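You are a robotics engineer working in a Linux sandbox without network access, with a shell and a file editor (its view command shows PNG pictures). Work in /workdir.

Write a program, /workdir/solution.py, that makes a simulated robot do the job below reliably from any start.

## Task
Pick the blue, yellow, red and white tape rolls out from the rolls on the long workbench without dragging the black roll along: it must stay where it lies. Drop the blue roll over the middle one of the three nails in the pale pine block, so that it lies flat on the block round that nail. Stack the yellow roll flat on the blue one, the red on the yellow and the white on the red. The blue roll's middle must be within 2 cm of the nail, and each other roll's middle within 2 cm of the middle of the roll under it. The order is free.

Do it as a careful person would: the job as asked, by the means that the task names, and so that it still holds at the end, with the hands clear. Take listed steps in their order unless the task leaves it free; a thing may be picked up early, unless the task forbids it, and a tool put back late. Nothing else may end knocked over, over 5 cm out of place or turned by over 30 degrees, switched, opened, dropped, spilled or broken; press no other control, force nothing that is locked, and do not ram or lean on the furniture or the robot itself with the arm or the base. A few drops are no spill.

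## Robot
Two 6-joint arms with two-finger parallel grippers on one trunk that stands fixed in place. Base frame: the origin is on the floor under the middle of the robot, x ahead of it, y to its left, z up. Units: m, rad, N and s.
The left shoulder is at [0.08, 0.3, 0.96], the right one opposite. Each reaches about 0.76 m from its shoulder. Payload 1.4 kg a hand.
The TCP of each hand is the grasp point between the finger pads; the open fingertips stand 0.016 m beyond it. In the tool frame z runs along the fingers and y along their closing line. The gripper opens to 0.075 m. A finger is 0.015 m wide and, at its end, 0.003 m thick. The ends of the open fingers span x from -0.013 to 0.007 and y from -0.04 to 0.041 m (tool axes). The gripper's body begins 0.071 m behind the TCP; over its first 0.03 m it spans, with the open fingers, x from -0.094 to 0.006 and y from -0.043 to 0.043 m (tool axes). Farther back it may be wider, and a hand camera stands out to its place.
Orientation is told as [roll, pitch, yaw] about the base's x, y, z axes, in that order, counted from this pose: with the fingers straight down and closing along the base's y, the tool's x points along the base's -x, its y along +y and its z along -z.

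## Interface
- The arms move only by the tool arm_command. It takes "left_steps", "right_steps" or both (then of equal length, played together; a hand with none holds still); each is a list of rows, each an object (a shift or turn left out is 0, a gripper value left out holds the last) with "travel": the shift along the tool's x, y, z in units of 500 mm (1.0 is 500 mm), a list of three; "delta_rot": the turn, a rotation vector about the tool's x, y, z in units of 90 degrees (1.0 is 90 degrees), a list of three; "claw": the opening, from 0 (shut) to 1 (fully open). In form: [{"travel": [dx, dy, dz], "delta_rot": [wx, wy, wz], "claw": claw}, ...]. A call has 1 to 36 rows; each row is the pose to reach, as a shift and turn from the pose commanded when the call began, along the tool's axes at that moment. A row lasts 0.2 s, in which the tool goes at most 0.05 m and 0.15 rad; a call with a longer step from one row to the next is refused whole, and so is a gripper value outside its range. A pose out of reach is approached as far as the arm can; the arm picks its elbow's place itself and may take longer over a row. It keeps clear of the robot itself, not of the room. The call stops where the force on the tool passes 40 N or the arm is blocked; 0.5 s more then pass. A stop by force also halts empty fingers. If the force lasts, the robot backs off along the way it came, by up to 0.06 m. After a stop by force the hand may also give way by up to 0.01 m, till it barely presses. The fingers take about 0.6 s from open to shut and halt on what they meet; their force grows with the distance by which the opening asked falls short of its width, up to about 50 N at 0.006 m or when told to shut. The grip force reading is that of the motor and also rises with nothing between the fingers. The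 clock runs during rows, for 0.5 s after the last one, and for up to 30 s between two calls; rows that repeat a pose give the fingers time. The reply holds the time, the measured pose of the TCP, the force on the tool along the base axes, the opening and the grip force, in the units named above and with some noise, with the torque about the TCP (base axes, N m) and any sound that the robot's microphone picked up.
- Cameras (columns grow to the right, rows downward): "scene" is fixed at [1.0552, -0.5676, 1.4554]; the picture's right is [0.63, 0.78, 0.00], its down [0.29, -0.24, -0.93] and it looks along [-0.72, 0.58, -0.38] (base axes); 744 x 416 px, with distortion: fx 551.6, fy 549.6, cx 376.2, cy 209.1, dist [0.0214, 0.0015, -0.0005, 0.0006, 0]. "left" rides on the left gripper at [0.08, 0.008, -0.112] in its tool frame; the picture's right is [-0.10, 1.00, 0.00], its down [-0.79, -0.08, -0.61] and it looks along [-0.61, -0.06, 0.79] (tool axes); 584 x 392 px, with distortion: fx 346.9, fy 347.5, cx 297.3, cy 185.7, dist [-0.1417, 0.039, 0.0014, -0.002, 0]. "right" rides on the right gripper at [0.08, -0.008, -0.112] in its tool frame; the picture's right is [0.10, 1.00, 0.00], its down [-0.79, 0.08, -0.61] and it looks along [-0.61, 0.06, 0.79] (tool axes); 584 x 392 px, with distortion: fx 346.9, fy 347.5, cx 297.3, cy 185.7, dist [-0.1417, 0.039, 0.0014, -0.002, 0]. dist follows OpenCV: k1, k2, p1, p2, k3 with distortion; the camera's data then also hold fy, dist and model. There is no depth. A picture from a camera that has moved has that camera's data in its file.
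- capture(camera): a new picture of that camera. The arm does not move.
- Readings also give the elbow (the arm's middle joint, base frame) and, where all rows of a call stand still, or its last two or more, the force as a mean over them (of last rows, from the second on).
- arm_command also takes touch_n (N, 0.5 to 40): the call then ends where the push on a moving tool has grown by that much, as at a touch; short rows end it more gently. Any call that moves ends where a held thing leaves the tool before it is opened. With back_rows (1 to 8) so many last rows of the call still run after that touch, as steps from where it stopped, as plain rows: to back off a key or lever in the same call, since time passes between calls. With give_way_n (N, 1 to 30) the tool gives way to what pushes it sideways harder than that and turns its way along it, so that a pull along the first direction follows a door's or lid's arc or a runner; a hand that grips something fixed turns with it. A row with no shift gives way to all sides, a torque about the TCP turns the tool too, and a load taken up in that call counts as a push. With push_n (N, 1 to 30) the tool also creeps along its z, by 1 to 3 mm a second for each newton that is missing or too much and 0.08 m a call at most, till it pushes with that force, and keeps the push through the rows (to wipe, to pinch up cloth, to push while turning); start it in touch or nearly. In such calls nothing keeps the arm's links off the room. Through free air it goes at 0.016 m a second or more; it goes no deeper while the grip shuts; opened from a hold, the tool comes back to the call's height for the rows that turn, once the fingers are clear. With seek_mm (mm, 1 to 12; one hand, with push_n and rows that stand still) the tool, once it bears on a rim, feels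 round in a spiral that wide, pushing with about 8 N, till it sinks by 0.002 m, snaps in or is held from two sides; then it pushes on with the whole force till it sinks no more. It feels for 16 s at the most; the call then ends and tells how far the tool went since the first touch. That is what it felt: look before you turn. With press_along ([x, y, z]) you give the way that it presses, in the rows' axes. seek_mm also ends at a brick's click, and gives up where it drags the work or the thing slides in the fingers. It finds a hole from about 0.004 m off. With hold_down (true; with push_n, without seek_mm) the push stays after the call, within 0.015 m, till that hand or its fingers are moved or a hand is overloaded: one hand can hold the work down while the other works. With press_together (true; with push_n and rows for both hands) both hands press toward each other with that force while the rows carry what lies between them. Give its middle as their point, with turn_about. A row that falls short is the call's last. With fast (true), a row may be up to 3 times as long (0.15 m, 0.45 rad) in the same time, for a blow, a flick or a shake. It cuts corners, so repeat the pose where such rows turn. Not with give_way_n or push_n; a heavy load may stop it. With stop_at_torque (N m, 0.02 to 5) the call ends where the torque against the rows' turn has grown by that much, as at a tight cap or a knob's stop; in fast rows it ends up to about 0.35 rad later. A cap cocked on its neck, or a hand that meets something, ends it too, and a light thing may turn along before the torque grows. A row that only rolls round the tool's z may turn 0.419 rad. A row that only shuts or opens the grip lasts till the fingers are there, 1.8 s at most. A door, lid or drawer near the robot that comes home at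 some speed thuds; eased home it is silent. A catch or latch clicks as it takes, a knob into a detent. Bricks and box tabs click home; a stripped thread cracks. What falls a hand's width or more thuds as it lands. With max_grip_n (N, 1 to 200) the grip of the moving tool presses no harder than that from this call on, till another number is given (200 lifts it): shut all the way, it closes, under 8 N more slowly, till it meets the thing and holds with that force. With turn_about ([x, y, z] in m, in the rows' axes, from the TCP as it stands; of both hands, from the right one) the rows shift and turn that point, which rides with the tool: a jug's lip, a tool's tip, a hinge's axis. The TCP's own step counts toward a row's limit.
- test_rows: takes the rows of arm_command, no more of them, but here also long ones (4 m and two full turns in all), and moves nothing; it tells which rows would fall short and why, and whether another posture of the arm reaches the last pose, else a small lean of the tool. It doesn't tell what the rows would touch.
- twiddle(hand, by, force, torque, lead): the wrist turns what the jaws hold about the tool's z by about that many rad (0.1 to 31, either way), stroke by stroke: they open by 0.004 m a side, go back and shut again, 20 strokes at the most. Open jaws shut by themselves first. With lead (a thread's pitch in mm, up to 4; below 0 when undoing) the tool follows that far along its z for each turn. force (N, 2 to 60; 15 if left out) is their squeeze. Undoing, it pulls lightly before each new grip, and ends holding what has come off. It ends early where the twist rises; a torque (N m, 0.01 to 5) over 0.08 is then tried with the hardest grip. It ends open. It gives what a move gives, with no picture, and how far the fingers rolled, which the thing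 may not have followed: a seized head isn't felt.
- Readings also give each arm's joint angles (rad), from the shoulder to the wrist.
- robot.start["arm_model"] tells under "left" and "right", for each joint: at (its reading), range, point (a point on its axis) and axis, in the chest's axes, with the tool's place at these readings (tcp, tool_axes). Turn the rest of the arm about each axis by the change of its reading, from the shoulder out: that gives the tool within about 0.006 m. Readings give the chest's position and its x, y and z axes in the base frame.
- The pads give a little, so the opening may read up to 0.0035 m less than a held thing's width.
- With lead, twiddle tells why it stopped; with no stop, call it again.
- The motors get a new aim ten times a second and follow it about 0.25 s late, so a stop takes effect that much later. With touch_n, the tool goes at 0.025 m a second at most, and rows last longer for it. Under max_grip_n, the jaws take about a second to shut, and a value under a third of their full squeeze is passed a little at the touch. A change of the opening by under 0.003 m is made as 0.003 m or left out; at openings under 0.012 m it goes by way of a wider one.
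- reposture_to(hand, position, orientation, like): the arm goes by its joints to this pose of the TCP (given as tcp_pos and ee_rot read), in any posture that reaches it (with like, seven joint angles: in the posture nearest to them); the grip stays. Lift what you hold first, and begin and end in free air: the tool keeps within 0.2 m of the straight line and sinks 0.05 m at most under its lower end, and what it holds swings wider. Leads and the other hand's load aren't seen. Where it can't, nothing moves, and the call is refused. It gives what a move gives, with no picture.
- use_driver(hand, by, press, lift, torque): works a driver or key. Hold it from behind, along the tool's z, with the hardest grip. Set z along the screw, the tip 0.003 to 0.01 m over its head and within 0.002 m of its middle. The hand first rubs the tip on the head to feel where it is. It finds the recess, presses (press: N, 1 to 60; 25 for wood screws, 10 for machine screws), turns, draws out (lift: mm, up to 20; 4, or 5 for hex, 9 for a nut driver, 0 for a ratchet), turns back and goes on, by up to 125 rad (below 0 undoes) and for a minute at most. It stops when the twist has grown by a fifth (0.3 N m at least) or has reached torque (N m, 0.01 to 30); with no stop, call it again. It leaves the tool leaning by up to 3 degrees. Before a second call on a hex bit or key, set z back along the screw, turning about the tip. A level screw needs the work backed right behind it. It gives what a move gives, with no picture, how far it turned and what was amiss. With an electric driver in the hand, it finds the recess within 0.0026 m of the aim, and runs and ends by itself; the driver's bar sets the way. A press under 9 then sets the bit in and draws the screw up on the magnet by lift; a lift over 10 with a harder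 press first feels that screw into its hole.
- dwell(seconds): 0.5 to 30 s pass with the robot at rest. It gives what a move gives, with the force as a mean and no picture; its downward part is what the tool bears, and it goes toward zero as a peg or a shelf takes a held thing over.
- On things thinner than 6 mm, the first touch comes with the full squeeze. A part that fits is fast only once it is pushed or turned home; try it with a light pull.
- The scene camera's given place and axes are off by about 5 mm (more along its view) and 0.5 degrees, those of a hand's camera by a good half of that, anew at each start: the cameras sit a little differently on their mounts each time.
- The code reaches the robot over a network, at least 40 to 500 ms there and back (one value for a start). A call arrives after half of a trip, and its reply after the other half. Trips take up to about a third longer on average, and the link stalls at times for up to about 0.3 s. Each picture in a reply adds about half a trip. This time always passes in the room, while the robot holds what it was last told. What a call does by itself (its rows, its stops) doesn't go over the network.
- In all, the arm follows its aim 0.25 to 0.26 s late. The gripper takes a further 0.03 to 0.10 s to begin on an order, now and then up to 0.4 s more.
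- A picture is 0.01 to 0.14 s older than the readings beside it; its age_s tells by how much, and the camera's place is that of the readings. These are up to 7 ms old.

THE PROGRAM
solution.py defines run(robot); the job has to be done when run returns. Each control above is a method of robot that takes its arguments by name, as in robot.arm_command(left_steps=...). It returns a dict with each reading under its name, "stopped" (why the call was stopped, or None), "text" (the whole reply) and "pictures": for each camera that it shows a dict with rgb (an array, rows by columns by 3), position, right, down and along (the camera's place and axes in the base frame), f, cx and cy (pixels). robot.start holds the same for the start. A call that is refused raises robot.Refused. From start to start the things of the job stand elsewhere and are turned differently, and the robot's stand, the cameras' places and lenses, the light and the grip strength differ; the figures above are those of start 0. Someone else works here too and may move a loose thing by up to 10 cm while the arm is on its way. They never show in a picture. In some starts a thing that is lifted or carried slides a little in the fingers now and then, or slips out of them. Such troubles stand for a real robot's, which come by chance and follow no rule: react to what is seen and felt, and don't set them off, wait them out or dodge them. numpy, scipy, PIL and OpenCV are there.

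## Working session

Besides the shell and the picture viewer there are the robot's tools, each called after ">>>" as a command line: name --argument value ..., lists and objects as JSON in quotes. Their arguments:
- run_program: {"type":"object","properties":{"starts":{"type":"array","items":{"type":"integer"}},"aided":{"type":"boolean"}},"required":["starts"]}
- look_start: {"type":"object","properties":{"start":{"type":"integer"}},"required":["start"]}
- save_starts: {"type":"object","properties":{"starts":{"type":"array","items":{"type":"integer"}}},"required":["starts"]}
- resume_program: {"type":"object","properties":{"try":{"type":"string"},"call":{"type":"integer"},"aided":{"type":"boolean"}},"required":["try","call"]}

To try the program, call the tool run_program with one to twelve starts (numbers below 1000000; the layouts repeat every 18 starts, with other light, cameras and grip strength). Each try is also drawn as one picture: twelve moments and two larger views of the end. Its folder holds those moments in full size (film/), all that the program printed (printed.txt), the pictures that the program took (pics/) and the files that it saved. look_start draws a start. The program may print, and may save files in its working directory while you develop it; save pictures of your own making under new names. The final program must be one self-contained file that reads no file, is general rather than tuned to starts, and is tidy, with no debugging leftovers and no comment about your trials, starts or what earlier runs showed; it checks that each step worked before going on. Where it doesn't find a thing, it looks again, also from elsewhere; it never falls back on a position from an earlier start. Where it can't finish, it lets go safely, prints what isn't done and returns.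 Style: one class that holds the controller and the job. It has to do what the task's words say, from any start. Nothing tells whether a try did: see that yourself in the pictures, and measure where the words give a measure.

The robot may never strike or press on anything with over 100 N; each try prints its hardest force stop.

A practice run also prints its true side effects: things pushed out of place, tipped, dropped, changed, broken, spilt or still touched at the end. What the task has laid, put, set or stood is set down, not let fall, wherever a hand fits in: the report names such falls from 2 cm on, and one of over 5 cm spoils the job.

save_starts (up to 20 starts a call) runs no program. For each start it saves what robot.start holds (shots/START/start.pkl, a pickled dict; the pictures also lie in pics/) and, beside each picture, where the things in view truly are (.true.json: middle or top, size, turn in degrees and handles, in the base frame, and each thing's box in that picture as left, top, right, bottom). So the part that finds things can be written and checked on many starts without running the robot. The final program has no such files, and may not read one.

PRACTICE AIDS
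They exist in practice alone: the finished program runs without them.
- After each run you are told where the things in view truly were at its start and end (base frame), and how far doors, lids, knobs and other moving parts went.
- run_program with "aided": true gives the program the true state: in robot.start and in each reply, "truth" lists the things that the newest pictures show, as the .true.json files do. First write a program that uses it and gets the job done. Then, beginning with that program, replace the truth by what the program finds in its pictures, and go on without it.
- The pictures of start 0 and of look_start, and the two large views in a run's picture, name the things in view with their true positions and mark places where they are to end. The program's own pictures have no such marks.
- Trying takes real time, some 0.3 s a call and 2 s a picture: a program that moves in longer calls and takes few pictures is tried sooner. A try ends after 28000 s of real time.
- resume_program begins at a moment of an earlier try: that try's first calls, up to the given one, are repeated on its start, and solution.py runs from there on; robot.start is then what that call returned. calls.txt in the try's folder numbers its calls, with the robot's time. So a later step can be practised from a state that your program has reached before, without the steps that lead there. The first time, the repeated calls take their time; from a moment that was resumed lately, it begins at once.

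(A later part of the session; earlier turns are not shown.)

>>> run_program --starts '[260442,490159,331922,260733,397084,718205,482838,634849,116108,924453,178210,56423]'

```text
start 260442: the program ran to its end; ended at 246 s after 155 calls; force stops 0; side effects: none; picture: runs/038_start260442/film.png
truly, at the start (base frame, m): tape roll middle [0.56, 0.088, 0.977], turned -180.0 degrees; pine block middle [0.565, -0.11, 0.96], turned -45.0 degrees; tape roll middle [0.555, 0.08, 0.958], turned 180.0 degrees; tape roll middle [0.604, 0.065, 0.939], turned -180.0 degrees; tape roll middle [0.549, 0.055, 0.939], turned -180.0 degrees; tape roll middle [0.57, 0.13, 0.939], turned -180.0 degrees; first started nail middle [0.516, -0.06, 0.995], slid to 0.0 (shut 0.0, open 0.023); second started nail middle [0.565, -0.11, 0.995], slid to 0.0 (shut 0.0, open 0.023); third started nail middle [0.614, -0.16, 0.995], slid to 0.0 (shut 0.0, open 0.023); bench vice spindle handle middle [0.332, 0.695, 0.966], turned to -0.0 degrees (shut 0.0, open 4320.0); hex key middle [0.683, -0.315, 0.706], turned -89.0 degrees; hex key drawer middle [0.699, -0.41, 0.72], slid to 0.0 (shut 0.0, open 0.296); bench vice moving jaw middle [0.47, 0.695, 1.025], slid to -0.0 (shut 0.0, open 0.072)
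truly, at the end (base frame, m): tape roll middle [0.563, -0.112, 0.999], turned 170.0 degrees; pine block middle [0.565, -0.11, 0.96], turned -45.0 degrees; tape roll middle [0.562, -0.111, 1.018], turned 168.0 degrees; tape roll middle [0.566, -0.115, 1.037], turned 171.0 degrees; tape roll middle [0.566, -0.116, 1.056], turned -127.0 degrees; first started nail middle [0.516, -0.06, 0.995], slid to 0.0 (shut 0.0, open 0.023); third started nail middle [0.614, -0.16, 0.995], slid to 0.0 (shut 0.0, open 0.023); tape roll middle [0.57, 0.13, 0.939], turned 180.0 degrees; bench vice moving jaw middle [0.47, 0.695, 1.025], slid to -0.0 (shut 0.0, open 0.072); flat file middle [0.737, 0.25, 0.943], turned -89.0 degrees; bench vice spindle handle middle [0.332, 0.695, 0.966], turned to -0.0 degrees (shut 0.0, open 4320.0)
truly, parts that move: first started nail slides from 0 (shut) to 23 (open) mm: 0 at the start, 0 to 0 on the way, 0 at the end; second started nail slides from 0 (shut) to 23 (open) mm: 0 at the start, 0 to 0 on the way, 0 at the end; third started nail slides from 0 (shut) to 23 (open) mm: 0 at the start, 0 to 0 on the way, 0 at the end; bench vice spindle handle turns from 0 (shut) to 4320 (open) degrees: -0 at the start, -0 to -0 on the way, -0 at the end; hex key drawer slides from 0 (shut) to 296 (open) mm: 0 at the start, 0 to 0 on the way, 0 at the end; bench vice moving jaw slides from 0 (shut) to 72 (open) mm: -0 at the start, -0 to -0 on the way, -0 at the end; bench vice swivel body turns from -45 (shut) to 45 (open) degrees: 0 at the start, 0 to 0 on the way, 0 at the end; second slotted screw turns from 0 (shut) to 720 (open) degrees: 0 at the start, 0 to 0 on the way, 0 at the end
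Done: the four rolls are stacked round the middle nail.

start 490159: the program ran to its end; ended at 166 s after 134 calls; force stops 0; side effects: none; picture: runs/038_start490159/film.png
truly, at the start (base frame, m): tape roll middle [0.56, 0.188, 0.977], turned -180.0 degrees; pine block middle [0.56, -0.012, 0.96], turned -177.0 degrees; tape roll middle [0.555, 0.18, 0.958], turned 180.0 degrees; tape roll middle [0.604, 0.165, 0.939], turned -180.0 degrees; tape roll middle [0.549, 0.155, 0.939], turned -180.0 degrees; tape roll middle [0.57, 0.23, 0.939], turned -180.0 degrees; third started nail middle [0.49, -0.016, 0.995], slid to 0.0 (shut 0.0, open 0.023); second started nail middle [0.56, -0.012, 0.995], slid to 0.0 (shut 0.0, open 0.023); hex key middle [0.683, -0.336, 0.706], turned -92.0 degrees; hex key middle [0.683, -0.215, 0.706], turned -89.0 degrees; hex key drawer middle [0.699, -0.31, 0.72], slid to 0.0 (shut 0.0, open 0.296); flat file middle [0.737, 0.35, 0.943], turned -89.0 degrees; first started nail middle [0.63, -0.008, 0.995], slid to 0.0 (shut 0.0, open 0.023)
truly, at the end (base frame, m): tape roll middle [0.558, -0.013, 0.999], turned 166.0 degrees; pine block middle [0.56, -0.012, 0.96], turned -177.0 degrees; tape roll middle [0.561, -0.016, 1.018], turned 145.0 degrees; tape roll middle [0.564, -0.018, 1.037], turned 178.0 degrees; tape roll middle [0.567, -0.021, 1.056], turned 118.0 degrees; tape roll middle [0.57, 0.23, 0.939], turned 180.0 degrees; third started nail middle [0.49, -0.016, 0.995], slid to 0.0 (shut 0.0, open 0.023); first started nail middle [0.63, -0.008, 0.995], slid to 0.0 (shut 0.0, open 0.023); flat file middle [0.737, 0.35, 0.943], turned -89.0 degrees; flat screwdriver middle [0.792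, 0.355, 0.943], turned -91.0 degrees
truly, parts that move: third started nail slides from 0 (shut) to 23 (open) mm: 0 at the start, 0 to 0 on the way, 0 at the end; second started nail slides from 0 (shut) to 23 (open) mm: 0 at the start, 0 to 0 on the way, 0 at the end; hex key drawer slides from 0 (shut) to 296 (open) mm: 0 at the start, 0 to 0 on the way, 0 at the end; first started nail slides from 0 (shut) to 23 (open) mm: 0 at the start, 0 to 0 on the way, 0 at the end; second slotted screw turns from 0 (shut) to 720 (open) degrees: 0 at the start, 0 to 0 on the way, 0 at the end
Done: the four rolls are stacked round the middle nail.

start 331922: the program ran to its end; ended at 205 s after 138 calls; force stops 0; side effects: none; picture: runs/038_start331922/film.png
truly, at the start (base frame, m): tape roll middle [0.61, 0.088, 0.977], turned -180.0 degrees; pine block middle [0.604, -0.116, 0.96], turned -148.0 degrees; tape roll middle [0.605, 0.08, 0.958], turned 180.0 degrees; tape roll middle [0.654, 0.065, 0.939], turned -180.0 degrees; tape roll middle [0.599, 0.055, 0.939], turned -180.0 degrees; third started nail middle [0.545, -0.153, 0.995], slid to 0.0 (shut 0.0, open 0.023); tape roll middle [0.62, 0.13, 0.939], turned -180.0 degrees; second started nail middle [0.604, -0.116, 0.995], slid to 0.0 (shut 0.0, open 0.023); first started nail middle [0.663, -0.079, 0.995], slid to 0.0 (shut 0.0, open 0.023); bench vice spindle handle middle [0.382, 0.695, 0.966], turned to -0.0 degrees (shut 0.0, open 4320.0); hex key drawer middle [0.749, -0.41, 0.72], slid to 0.0 (shut 0.0, open 0.296); flat file middle [0.787, 0.25, 0.943], turned -89.0 degrees; bench vice moving jaw middle [0.52, 0.695, 1.025], slid to -0.0 (shut 0.0, open 0.072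); drill bit drawer middle [0.749, -0.41, 0.627], slid to 0.0 (shut 0.0, open 0.296)
truly, at the end (base frame, m): tape roll middle [0.608, -0.115, 0.999], turned 170.0 degrees; pine block middle [0.604, -0.116, 0.96], turned -148.0 degrees; tape roll middle [0.608, -0.115, 1.018], turned 168.0 degrees; tape roll middle [0.61, -0.114, 1.037], turned 172.0 degrees; tape roll middle [0.61, -0.114, 1.056], turned -179.0 degrees; third started nail middle [0.545, -0.153, 0.995], slid to 0.0 (shut 0.0, open 0.023); tape roll middle [0.62, 0.13, 0.939], turned -180.0 degrees; first started nail middle [0.663, -0.079, 0.995], slid to 0.0 (shut 0.0, open 0.023); bench vice spindle handle middle [0.382, 0.695, 0.966], turned to -0.0 degrees (shut 0.0, open 4320.0); bench vice moving jaw middle [0.52, 0.695, 1.025], slid to -0.0 (shut 0.0, open 0.072)
truly, parts that move: third started nail slides from 0 (shut) to 23 (open) mm: 0 at the start, 0 to 0 on the way, 0 at the end; second started nail slides from 0 (shut) to 23 (open) mm: 0 at the start, 0 to 0 on the way, 0 at the end; first started nail slides from 0 (shut) to 23 (open) mm: 0 at the start, 0 to 0 on the way, 0 at the end; bench vice spindle handle turns from 0 (shut) to 4320 (open) degrees: -0 at the start, -0 to -0 on the way, -0 at the end; hex key drawer slides from 0 (shut) to 296 (open) mm: 0 at the start, 0 to 0 on the way, 0 at the end; bench vice moving jaw slides from 0 (shut) to 72 (open) mm: -0 at the start, -0 to -0 on the way, -0 at the end; drill bit drawer slides from 0 (shut) to 296 (open) mm: 0 at the start, 0 to 0 on the way, 0 at the end; second slotted screw turns from 0 (shut) to 720 (open) degrees: 0 at the start, 0 to 0 on the way, 0 at the end
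Done: the four rolls are stacked round the middle nail.

start 260733: the program ran to its end; ended at 172 s after 130 calls; force stops 0; side effects: none; picture: runs/038_start260733/film.png
truly, at the start (base frame, m): tape roll middle [0.56, 0.238, 0.977], turned -180.0 degrees; pine block middle [0.552, 0.032, 0.96], turned 9.0 degrees; tape roll middle [0.555, 0.23, 0.958], turned 180.0 degrees; tape roll middle [0.604, 0.215, 0.939], turned -180.0 degrees; tape roll middle [0.549, 0.205, 0.939], turned -180.0 degrees; tape roll middle [0.57, 0.28, 0.939], turned -180.0 degrees; first started nail middle [0.483, 0.022, 0.995], slid to 0.0 (shut 0.0, open 0.023); second started nail middle [0.552, 0.032, 0.995], slid to 0.0 (shut 0.0, open 0.023); hex key middle [0.683, -0.286, 0.706], turned -92.0 degrees; third started nail middle [0.621, 0.042, 0.995], slid to 0.0 (shut 0.0, open 0.023); hex key middle [0.683, -0.165, 0.706], turned -89.0 degrees; hex key drawer middle [0.699, -0.26, 0.72], slid to 0.0 (shut 0.0, open 0.296); flat file middle [0.737, 0.4, 0.943], turned -89.0 degrees
truly, at the end (base frame, m): tape roll middle [0.553, 0.031, 0.999], turned 159.0 degrees; pine block middle [0.552, 0.032, 0.96], turned 9.0 degrees; tape roll middle [0.554, 0.03, 1.018], turned 118.0 degrees; tape roll middle [0.554, 0.029, 1.037], turned -179.0 degrees; tape roll middle [0.557, 0.029, 1.056], turned 134.0 degrees; tape roll middle [0.57, 0.28, 0.939], turned -180.0 degrees; first started nail middle [0.483, 0.022, 0.995], slid to 0.0 (shut 0.0, open 0.023); third started nail middle [0.621, 0.042, 0.995], slid to 0.0 (shut 0.0, open 0.023); flat file middle [0.737, 0.4, 0.943], turned -89.0 degrees; flat screwdriver middle [0.792, 0.405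, 0.943], turned -91.0 degrees
truly, parts that move: first started nail slides from 0 (shut) to 23 (open) mm: 0 at the start, 0 to 0 on the way, 0 at the end; second started nail slides from 0 (shut) to 23 (open) mm: 0 at the start, 0 to 0 on the way, 0 at the end; third started nail slides from 0 (shut) to 23 (open) mm: 0 at the start, 0 to 0 on the way, 0 at the end; hex key drawer slides from 0 (shut) to 296 (open) mm: 0 at the start, 0 to 0 on the way, 0 at the end; second slotted screw turns from 0 (shut) to 720 (open) degrees: 0 at the start, 0 to 0 on the way, 0 at the end
Done: the four rolls are stacked round the middle nail.

start 397084: the program ran to its end; ended at 218 s after 155 calls; force stops 0; side effects: none; picture: runs/038_start397084/film.png
truly, at the start (base frame, m): tape roll middle [0.56, 0.138, 0.977], turned -180.0 degrees; pine block middle [0.558, -0.062, 0.96], turned 126.0 degrees; tape roll middle [0.555, 0.13, 0.958], turned 180.0 degrees; tape roll middle [0.604, 0.115, 0.939], turned -180.0 degrees; tape roll middle [0.549, 0.105, 0.939], turned -180.0 degrees; tape roll middle [0.57, 0.18, 0.939], turned -180.0 degrees; first started nail middle [0.599, -0.119, 0.995], slid to 0.0 (shut 0.0, open 0.023); second started nail middle [0.558, -0.062, 0.995], slid to 0.0 (shut 0.0, open 0.023); third started nail middle [0.517, -0.005, 0.995], slid to 0.0 (shut 0.0, open 0.023); hex key middle [0.683, -0.265, 0.706], turned -89.0 degrees; hex key middle [0.683, -0.386, 0.706], turned -92.0 degrees; hex key drawer middle [0.699, -0.36, 0.72], slid to 0.0 (shut 0.0, open 0.296); flat file middle [0.737, 0.3, 0.943], turned -89.0 degrees
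truly, at the end (base frame, m): tape roll middle [0.561, -0.065, 0.999], turned 168.0 degrees; pine block middle [0.558, -0.062, 0.96], turned 126.0 degrees; tape roll middle [0.559, -0.066, 1.018], turned 176.0 degrees; tape roll middle [0.561, -0.071, 1.037], turned 173.0 degrees; tape roll middle [0.562, -0.071, 1.056], turned -125.0 degrees; tape roll middle [0.57, 0.18, 0.939], turned 180.0 degrees; first started nail middle [0.599, -0.119, 0.995], slid to 0.0 (shut 0.0, open 0.023); third started nail middle [0.517, -0.005, 0.995], slid to 0.0 (shut 0.0, open 0.023); flat file middle [0.737, 0.3, 0.943], turned -89.0 degrees
truly, parts that move: first started nail slides from 0 (shut) to 23 (open) mm: 0 at the start, 0 to 0 on the way, 0 at the end; second started nail slides from 0 (shut) to 23 (open) mm: 0 at the start, 0 to 0 on the way, 0 at the end; third started nail slides from 0 (shut) to 23 (open) mm: 0 at the start, 0 to 0 on the way, 0 at the end; hex key drawer slides from 0 (shut) to 296 (open) mm: 0 at the start, 0 to 0 on the way, 0 at the end; second slotted screw turns from 0 (shut) to 720 (open) degrees: 0 at the start, 0 to 0 on the way, 0 at the end; first slotted screw turns from 0 (shut) to 720 (open) degrees: 0 at the start, 0 to 0 on the way, 0 at the end
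Done: the four rolls are stacked round the middle nail.

start 718205: the program ran to its end; ended at 192 s after 159 calls; force stops 0; side effects: none; picture: runs/038_start718205/film.png
truly, at the start (base frame, m): tape roll middle [0.61, 0.088, 0.977], turned -180.0 degrees; pine block middle [0.617, -0.111, 0.96], turned -83.0 degrees; tape roll middle [0.605, 0.08, 0.958], turned 180.0 degrees; tape roll middle [0.654, 0.065, 0.939], turned -180.0 degrees; tape roll middle [0.599, 0.055, 0.939], turned -180.0 degrees; third started nail middle [0.625, -0.18, 0.995], slid to 0.0 (shut 0.0, open 0.023); tape roll middle [0.62, 0.13, 0.939], turned -180.0 degrees; second started nail middle [0.617, -0.111, 0.995], slid to 0.0 (shut 0.0, open 0.023); first started nail middle [0.609, -0.042, 0.995], slid to 0.0 (shut 0.0, open 0.023); bench vice spindle handle middle [0.382, 0.695, 0.966], turned to -0.0 degrees (shut 0.0, open 4320.0); hex key drawer middle [0.749, -0.41, 0.72], slid to 0.0 (shut 0.0, open 0.296); flat file middle [0.787, 0.25, 0.943], turned -89.0 degrees; bench vice moving jaw middle [0.52, 0.695, 1.025], slid to -0.0 (shut 0.0, open 0.072)
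truly, at the end (base frame, m): tape roll middle [0.616, -0.113, 0.999], turned 166.0 degrees; pine block middle [0.617, -0.111, 0.96], turned -83.0 degrees; tape roll middle [0.615, -0.113, 1.018], turned 168.0 degrees; tape roll middle [0.619, -0.115, 1.037], turned 174.0 degrees; tape roll middle [0.619, -0.113, 1.056], turned -132.0 degrees; third started nail middle [0.625, -0.18, 0.995], slid to 0.0 (shut 0.0, open 0.023); tape roll middle [0.62, 0.13, 0.939], turned -180.0 degrees; first started nail middle [0.609, -0.042, 0.995], slid to 0.0 (shut 0.0, open 0.023); bench vice spindle handle middle [0.382, 0.695, 0.966], turned to -0.0 degrees (shut 0.0, open 4320.0); bench vice moving jaw middle [0.52, 0.695, 1.025], slid to -0.0 (shut 0.0, open 0.072)
truly, parts that move: third started nail slides from 0 (shut) to 23 (open) mm: 0 at the start, 0 to 0 on the way, 0 at the end; second started nail slides from 0 (shut) to 23 (open) mm: 0 at the start, 0 to 0 on the way, 0 at the end; first started nail slides from 0 (shut) to 23 (open) mm: 0 at the start, 0 to 0 on the way, 0 at the end; bench vice spindle handle turns from 0 (shut) to 4320 (open) degrees: -0 at the start, -0 to -0 on the way, -0 at the end; hex key drawer slides from 0 (shut) to 296 (open) mm: 0 at the start, 0 to 0 on the way, 0 at the end; bench vice moving jaw slides from 0 (shut) to 72 (open) mm: -0 at the start, -0 to -0 on the way, -0 at the end; second slotted screw turns from 0 (shut) to 720 (open) degrees: 0 at the start, 0 to 0 on the way, 0 at the end; first slotted screw turns from 0 (shut) to 720 (open) degrees: 0 at the start, 0 to 0 on the way, 0 at the end
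Done: the four rolls are stacked round the middle nail.

start 482838: the program ran to its end; ended at 189 s after 130 calls; force stops 0; side effects: none; picture: runs/038_start482838/film.png
truly, at the start (base frame, m): tape roll middle [0.56, 0.138, 0.977], turned -180.0 degrees; pine block middle [0.561, -0.061, 0.96], turned -9.0 degrees; tape roll middle [0.555, 0.13, 0.958], turned 180.0 degrees; tape roll middle [0.604, 0.115, 0.939], turned -180.0 degrees; tape roll middle [0.549, 0.105, 0.939], turned -180.0 degrees; tape roll middle [0.57, 0.18, 0.939], turned -180.0 degrees; first started nail middle [0.492, -0.05, 0.995], slid to 0.0 (shut 0.0, open 0.023); second started nail middle [0.561, -0.061, 0.995], slid to 0.0 (shut 0.0, open 0.023); hex key middle [0.683, -0.265, 0.706], turned -89.0 degrees; third started nail middle [0.63, -0.072, 0.995], slid to 0.0 (shut 0.0, open 0.023); hex key drawer middle [0.699, -0.36, 0.72], slid to 0.0 (shut 0.0, open 0.296); flat file middle [0.737, 0.3, 0.943], turned -89.0 degrees
truly, at the end (base frame, m): tape roll middle [0.565, -0.064, 0.999], turned 175.0 degrees; pine block middle [0.561, -0.061, 0.96], turned -9.0 degrees; tape roll middle [0.564, -0.065, 1.018], turned 175.0 degrees; tape roll middle [0.567, -0.069, 1.037], turned 175.0 degrees; tape roll middle [0.567, -0.069, 1.056], turned 175.0 degrees; tape roll middle [0.57, 0.18, 0.939], turned 180.0 degrees; first started nail middle [0.492, -0.05, 0.995], slid to 0.0 (shut 0.0, open 0.023); third started nail middle [0.63, -0.072, 0.995], slid to 0.0 (shut 0.0, open 0.023); flat file middle [0.737, 0.3, 0.943], turned -89.0 degrees; flat screwdriver middle [0.792, 0.305, 0.943], turned -91.0 degrees
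truly, parts that move: first started nail slides from 0 (shut) to 23 (open) mm: 0 at the start, 0 to 0 on the way, 0 at the end; second started nail slides from 0 (shut) to 23 (open) mm: 0 at the start, 0 to 0 on the way, 0 at the end; third started nail slides from 0 (shut) to 23 (open) mm: 0 at the start, 0 to 0 on the way, 0 at the end; hex key drawer slides from 0 (shut) to 296 (open) mm: 0 at the start, 0 to 0 on the way, 0 at the end; second slotted screw turns from 0 (shut) to 720 (open) degrees: 0 at the start, 0 to 0 on the way, 0 at the end; first slotted screw turns from 0 (shut) to 720 (open) degrees: 0 at the start, 0 to 0 on the way, 0 at the end
Done: the four rolls are stacked round the middle nail.

start 634849: the program ran to its end; ended at 197 s after 151 calls; force stops 0; side effects: none; picture: runs/038_start634849/film.png
truly, at the start (base frame, m): tape roll middle [0.56, 0.088, 0.977], turned -180.0 degrees; pine block middle [0.565, -0.11, 0.96], turned 131.0 degrees; tape roll middle [0.555, 0.08, 0.958], turned 180.0 degrees; tape roll middle [0.604, 0.065, 0.939], turned -180.0 degrees; tape roll middle [0.549, 0.055, 0.939], turned -180.0 degrees; tape roll middle [0.57, 0.13, 0.939], turned -180.0 degrees; second started nail middle [0.565, -0.11, 0.995], slid to 0.0 (shut 0.0, open 0.023); third started nail middle [0.519, -0.057, 0.995], slid to 0.0 (shut 0.0, open 0.023); first started nail middle [0.611, -0.163, 0.995], slid to 0.0 (shut 0.0, open 0.023); bench vice spindle handle middle [0.332, 0.695, 0.966], turned to -0.0 degrees (shut 0.0, open 4320.0); hex key middle [0.683, -0.315, 0.706], turned -89.0 degrees; hex key drawer middle [0.699, -0.41, 0.72], slid to 0.0 (shut 0.0, open 0.296)
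truly, at the end (base frame, m): tape roll middle [0.561, -0.111, 0.999], turned 171.0 degrees; pine block middle [0.565, -0.11, 0.96], turned 131.0 degrees; tape roll middle [0.561, -0.11, 1.018], turned 169.0 degrees; tape roll middle [0.561, -0.11, 1.037], turned 171.0 degrees; tape roll middle [0.561, -0.11, 1.056], turned -131.0 degrees; first started nail middle [0.611, -0.163, 0.995], slid to 0.0 (shut 0.0, open 0.023); tape roll middle [0.57, 0.13, 0.939], turned 180.0 degrees; third started nail middle [0.519, -0.057, 0.995], slid to 0.0 (shut 0.0, open 0.023); flat file middle [0.737, 0.25, 0.943], turned -89.0 degrees; bench vice moving jaw middle [0.47, 0.695, 1.025], slid to -0.0 (shut 0.0, open 0.072); bench vice spindle handle middle [0.332, 0.695, 0.966], turned to -0.0 degrees (shut 0.0, open 4320.0)
truly, parts that move: second started nail slides from 0 (shut) to 23 (open) mm: 0 at the start, 0 to 0 on the way, 0 at the end; third started nail slides from 0 (shut) to 23 (open) mm: 0 at the start, 0 to 0 on the way, 0 at the end; first started nail slides from 0 (shut) to 23 (open) mm: 0 at the start, 0 to 0 on the way, 0 at the end; bench vice spindle handle turns from 0 (shut) to 4320 (open) degrees: -0 at the start, -0 to -0 on the way, -0 at the end; hex key drawer slides from 0 (shut) to 296 (open) mm: 0 at the start, 0 to 0 on the way, 0 at the end; bench vice moving jaw slides from 0 (shut) to 72 (open) mm: -0 at the start, -0 to -0 on the way, -0 at the end; bench vice swivel body turns from -45 (shut) to 45 (open) degrees: 0 at the start, 0 to 0 on the way, 0 at the end; second slotted screw turns from 0 (shut) to 720 (open) degrees: 0 at the start, 0 to 0 on the way, 0 at the end
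Done: the four rolls are stacked round the middle nail.

start 116108: the program ran to its end; ended at 171 s after 128 calls; force stops 0; side effects: none; picture: runs/038_start116108/film.png
truly, at the start (base frame, m): tape roll middle [0.56, 0.188, 0.977], turned -180.0 degrees; pine block middle [0.561, -0.01, 0.96], turned 32.0 degrees; tape roll middle [0.555, 0.18, 0.958], turned 180.0 degrees; tape roll middle [0.604, 0.165, 0.939], turned -180.0 degrees; tape roll middle [0.549, 0.155, 0.939], turned -180.0 degrees; tape roll middle [0.57, 0.23, 0.939], turned -180.0 degrees; first started nail middle [0.502, -0.047, 0.995], slid to 0.0 (shut 0.0, open 0.023); second started nail middle [0.561, -0.01, 0.995], slid to 0.0 (shut 0.0, open 0.023); hex key middle [0.683, -0.215, 0.706], turned -89.0 degrees; hex key drawer middle [0.699, -0.31, 0.72], slid to 0.0 (shut 0.0, open 0.296); third started nail middle [0.62, 0.027, 0.995], slid to 0.0 (shut 0.0, open 0.023); flat file middle [0.737, 0.35, 0.943], turned -89.0 degrees
truly, at the end (base frame, m): tape roll middle [0.562, -0.012, 0.999], turned 161.0 degrees; pine block middle [0.561, -0.01, 0.96], turned 32.0 degrees; tape roll middle [0.563, -0.014, 1.018], turned -154.0 degrees; tape roll middle [0.566, -0.017, 1.037], turned 180.0 degrees; tape roll middle [0.565, -0.018, 1.056], turned -179.0 degrees; tape roll middle [0.57, 0.23, 0.939], turned -180.0 degrees; first started nail middle [0.502, -0.047, 0.995], slid to 0.0 (shut 0.0, open 0.023); third started nail middle [0.62, 0.027, 0.995], slid to 0.0 (shut 0.0, open 0.023); flat file middle [0.737, 0.35, 0.943], turned -89.0 degrees; flat screwdriver middle [0.792, 0.355, 0.943], turned -91.0 degrees
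truly, parts that move: first started nail slides from 0 (shut) to 23 (open) mm: 0 at the start, 0 to 0 on the way, 0 at the end; second started nail slides from 0 (shut) to 23 (open) mm: 0 at the start, 0 to 0 on the way, 0 at the end; hex key drawer slides from 0 (shut) to 296 (open) mm: 0 at the start, 0 to 0 on the way, 0 at the end; third started nail slides from 0 (shut) to 23 (open) mm: 0 at the start, 0 to 0 on the way, 0 at the end; second slotted screw turns from 0 (shut) to 720 (open) degrees: 0 at the start, 0 to 0 on the way, 0 at the end; first slotted screw turns from 0 (shut) to 720 (open) degrees: 0 at the start, 0 to 0 on the way, 0 at the end
Done: the four rolls are stacked round the middle nail.

start 924453: the program ran to its end; ended at 254 s after 161 calls; force stops 0; side effects: none; picture: runs/038_start924453/film.png
truly, at the start (base frame, m): tape roll middle [0.56, 0.088, 0.977], turned -180.0 degrees; pine block middle [0.553, -0.12, 0.96], turned -6.0 degrees; tape roll middle [0.555, 0.08, 0.958], turned 180.0 degrees; tape roll middle [0.604, 0.065, 0.939], turned -180.0 degrees; tape roll middle [0.549, 0.055, 0.939], turned -180.0 degrees; first started nail middle [0.483, -0.113, 0.995], slid to 0.0 (shut 0.0, open 0.023); tape roll middle [0.57, 0.13, 0.939], turned -180.0 degrees; second started nail middle [0.553, -0.12, 0.995], slid to 0.0 (shut 0.0, open 0.023); third started nail middle [0.623, -0.127, 0.995], slid to 0.0 (shut 0.0, open 0.023); bench vice spindle handle middle [0.332, 0.695, 0.966], turned to -0.0 degrees (shut 0.0, open 4320.0); hex key middle [0.683, -0.315, 0.706], turned -89.0 degrees; hex key drawer middle [0.699, -0.41, 0.72], slid to 0.0 (shut 0.0, open 0.296)
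truly, at the end (base frame, m): tape roll middle [0.553, -0.12, 0.999], turned 171.0 degrees; pine block middle [0.553, -0.12, 0.96], turned -6.0 degrees; tape roll middle [0.553, -0.118, 1.018], turned 169.0 degrees; tape roll middle [0.559, -0.116, 1.037], turned -130.0 degrees; tape roll middle [0.561, -0.116, 1.056], turned 170.0 degrees; first started nail middle [0.483, -0.113, 0.995], slid to 0.0 (shut 0.0, open 0.023); tape roll middle [0.57, 0.13, 0.939], turned 180.0 degrees; third started nail middle [0.623, -0.127, 0.995], slid to 0.0 (shut 0.0, open 0.023); flat file middle [0.737, 0.25, 0.943], turned -89.0 degrees; bench vice moving jaw middle [0.47, 0.695, 1.025], slid to -0.0 (shut 0.0, open 0.072); bench vice spindle handle middle [0.332, 0.695, 0.966], turned to -0.0 degrees (shut 0.0, open 4320.0); bench vice swivel body middle [0.566, 0.695, 1.017], turned to 0.0 degrees (shut -45.0, open 45.0); flat screwdriver middle [0.792, 0.255, 0.943], turned -91.0 degrees
truly, parts that move: first started nail slides from 0 (shut) to 23 (open) mm: 0 at the start, 0 to 0 on the way, 0 at the end; second started nail slides from 0 (shut) to 23 (open) mm: 0 at the start, 0 to 0 on the way, 0 at the end; third started nail slides from 0 (shut) to 23 (open) mm: 0 at the start, 0 to 0 on the way, 0 at the end; bench vice spindle handle turns from 0 (shut) to 4320 (open) degrees: -0 at the start, -0 to -0 on the way, -0 at the end; hex key drawer slides from 0 (shut) to 296 (open) mm: 0 at the start, 0 to 0 on the way, 0 at the end; bench vice moving jaw slides from 0 (shut) to 72 (open) mm: -0 at the start, -0 to -0 on the way, -0 at the end; second slotted screw turns from 0 (shut) to 720 (open) degrees: 0 at the start, 0 to 0 on the way, 0 at the end; first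 slotted screw turns from 0 (shut) to 720 (open) degrees: 0 at the start, 0 to 0 on the way, 0 at the end
Done: the four rolls are stacked round the middle nail.

start 178210: the program ran to its end; ended at 163 s after 111 calls; force stops 0; side effects: none; picture: runs/038_start178210/film.png
truly, at the start (base frame, m): tape roll middle [0.56, 0.238, 0.977], turned -180.0 degrees; pine block middle [0.558, 0.033, 0.96], turned -117.0 degrees; tape roll middle [0.555, 0.23, 0.958], turned 180.0 degrees; tape roll middle [0.604, 0.215, 0.939], turned -180.0 degrees; tape roll middle [0.549, 0.205, 0.939], turned -180.0 degrees; tape roll middle [0.57, 0.28, 0.939], turned -180.0 degrees; first started nail middle [0.59, 0.095, 0.995], slid to 0.0 (shut 0.0, open 0.023); third started nail middle [0.526, -0.029, 0.995], slid to 0.0 (shut 0.0, open 0.023); second started nail middle [0.558, 0.033, 0.995], slid to 0.0 (shut 0.0, open 0.023); hex key middle [0.683, -0.286, 0.706], turned -92.0 degrees; hex key middle [0.683, -0.165, 0.706], turned -89.0 degrees; hex key drawer middle [0.699, -0.26, 0.72], slid to 0.0 (shut 0.0, open 0.296); flat file middle [0.737, 0.4, 0.943], turned -89.0 degrees
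truly, at the end (base frame, m): tape roll middle [0.561, 0.031, 0.999], turned 159.0 degrees; pine block middle [0.558, 0.033, 0.96], turned -117.0 degrees; tape roll middle [0.561, 0.03, 1.018], turned 124.0 degrees; tape roll middle [0.564, 0.029, 1.037], turned 179.0 degrees; tape roll middle [0.566, 0.027, 1.056], turned 124.0 degrees; tape roll middle [0.57, 0.28, 0.939], turned 180.0 degrees; first started nail middle [0.59, 0.095, 0.995], slid to 0.0 (shut 0.0, open 0.023); third started nail middle [0.526, -0.029, 0.995], slid to 0.0 (shut 0.0, open 0.023); flat file middle [0.737, 0.4, 0.943], turned -89.0 degrees; flat screwdriver middle [0.792, 0.405, 0.943], turned -91.0 degrees
truly, parts that move: first started nail slides from 0 (shut) to 23 (open) mm: 0 at the start, 0 to 0 on the way, 0 at the end; third started nail slides from 0 (shut) to 23 (open) mm: 0 at the start, 0 to 0 on the way, 0 at the end; second started nail slides from 0 (shut) to 23 (open) mm: 0 at the start, 0 to 0 on the way, 0 at the end; hex key drawer slides from 0 (shut) to 296 (open) mm: 0 at the start, 0 to 0 on the way, 0 at the end; first slotted screw turns from 0 (shut) to 720 (open) degrees: 0 at the start, 0 to 0 on the way, 0 at the end; second slotted screw turns from 0 (shut) to 720 (open) degrees: 0 at the start, 0 to 0 on the way, 0 at the end
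Done: the four rolls are stacked round the middle nail.

start 56423: the program ran to its end; ended at 237 s after 159 calls; force stops 0; side effects: none; picture: runs/038_start56423/film.png
truly, at the start (base frame, m): tape roll middle [0.56, 0.188, 0.977], turned -180.0 degrees; pine block middle [0.559, -0.011, 0.96], turned -75.0 degrees; tape roll middle [0.555, 0.18, 0.958], turned 180.0 degrees; tape roll middle [0.604, 0.165, 0.939], turned -180.0 degrees; tape roll middle [0.549, 0.155, 0.939], turned -180.0 degrees; tape roll middle [0.57, 0.23, 0.939], turned -180.0 degrees; first started nail middle [0.541, 0.057, 0.995], slid to 0.0 (shut 0.0, open 0.023); third started nail middle [0.577, -0.079, 0.995], slid to 0.0 (shut 0.0, open 0.023); second started nail middle [0.559, -0.011, 0.995], slid to 0.0 (shut 0.0, open 0.023); hex key middle [0.683, -0.336, 0.706], turned -92.0 degrees; hex key middle [0.683, -0.215, 0.706], turned -89.0 degrees; hex key drawer middle [0.699, -0.31, 0.72], slid to 0.0 (shut 0.0, open 0.296); flat file middle [0.737, 0.35, 0.943], turned -89.0 degrees
truly, at the end (base frame, m): tape roll middle [0.558, -0.013, 0.999], turned 169.0 degrees; pine block middle [0.559, -0.011, 0.96], turned -75.0 degrees; tape roll middle [0.558, -0.016, 1.018], turned -154.0 degrees; tape roll middle [0.561, -0.019, 1.037], turned 175.0 degrees; tape roll middle [0.562, -0.022, 1.056], turned -152.0 degrees; tape roll middle [0.57, 0.23, 0.939], turned 180.0 degrees; first started nail middle [0.541, 0.057, 0.995], slid to 0.0 (shut 0.0, open 0.023); third started nail middle [0.577, -0.079, 0.995], slid to 0.0 (shut 0.0, open 0.023); flat file middle [0.737, 0.35, 0.943], turned -89.0 degrees; flat screwdriver middle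 [0.792, 0.355, 0.943], turned -91.0 degrees
truly, parts that move: first started nail slides from 0 (shut) to 23 (open) mm: 0 at the start, 0 to 0 on the way, 0 at the end; third started nail slides from 0 (shut) to 23 (open) mm: 0 at the start, 0 to 0 on the way, 0 at the end; second started nail slides from 0 (shut) to 23 (open) mm: 0 at the start, 0 to 0 on the way, 0 at the end; hex key drawer slides from 0 (shut) to 296 (open) mm: 0 at the start, 0 to 0 on the way, 0 at the end; second slotted screw turns from 0 (shut) to 720 (open) degrees: 0 at the start, 0 to 0 on the way, 0 at the end
Done: the four rolls are stacked round the middle nail.
```

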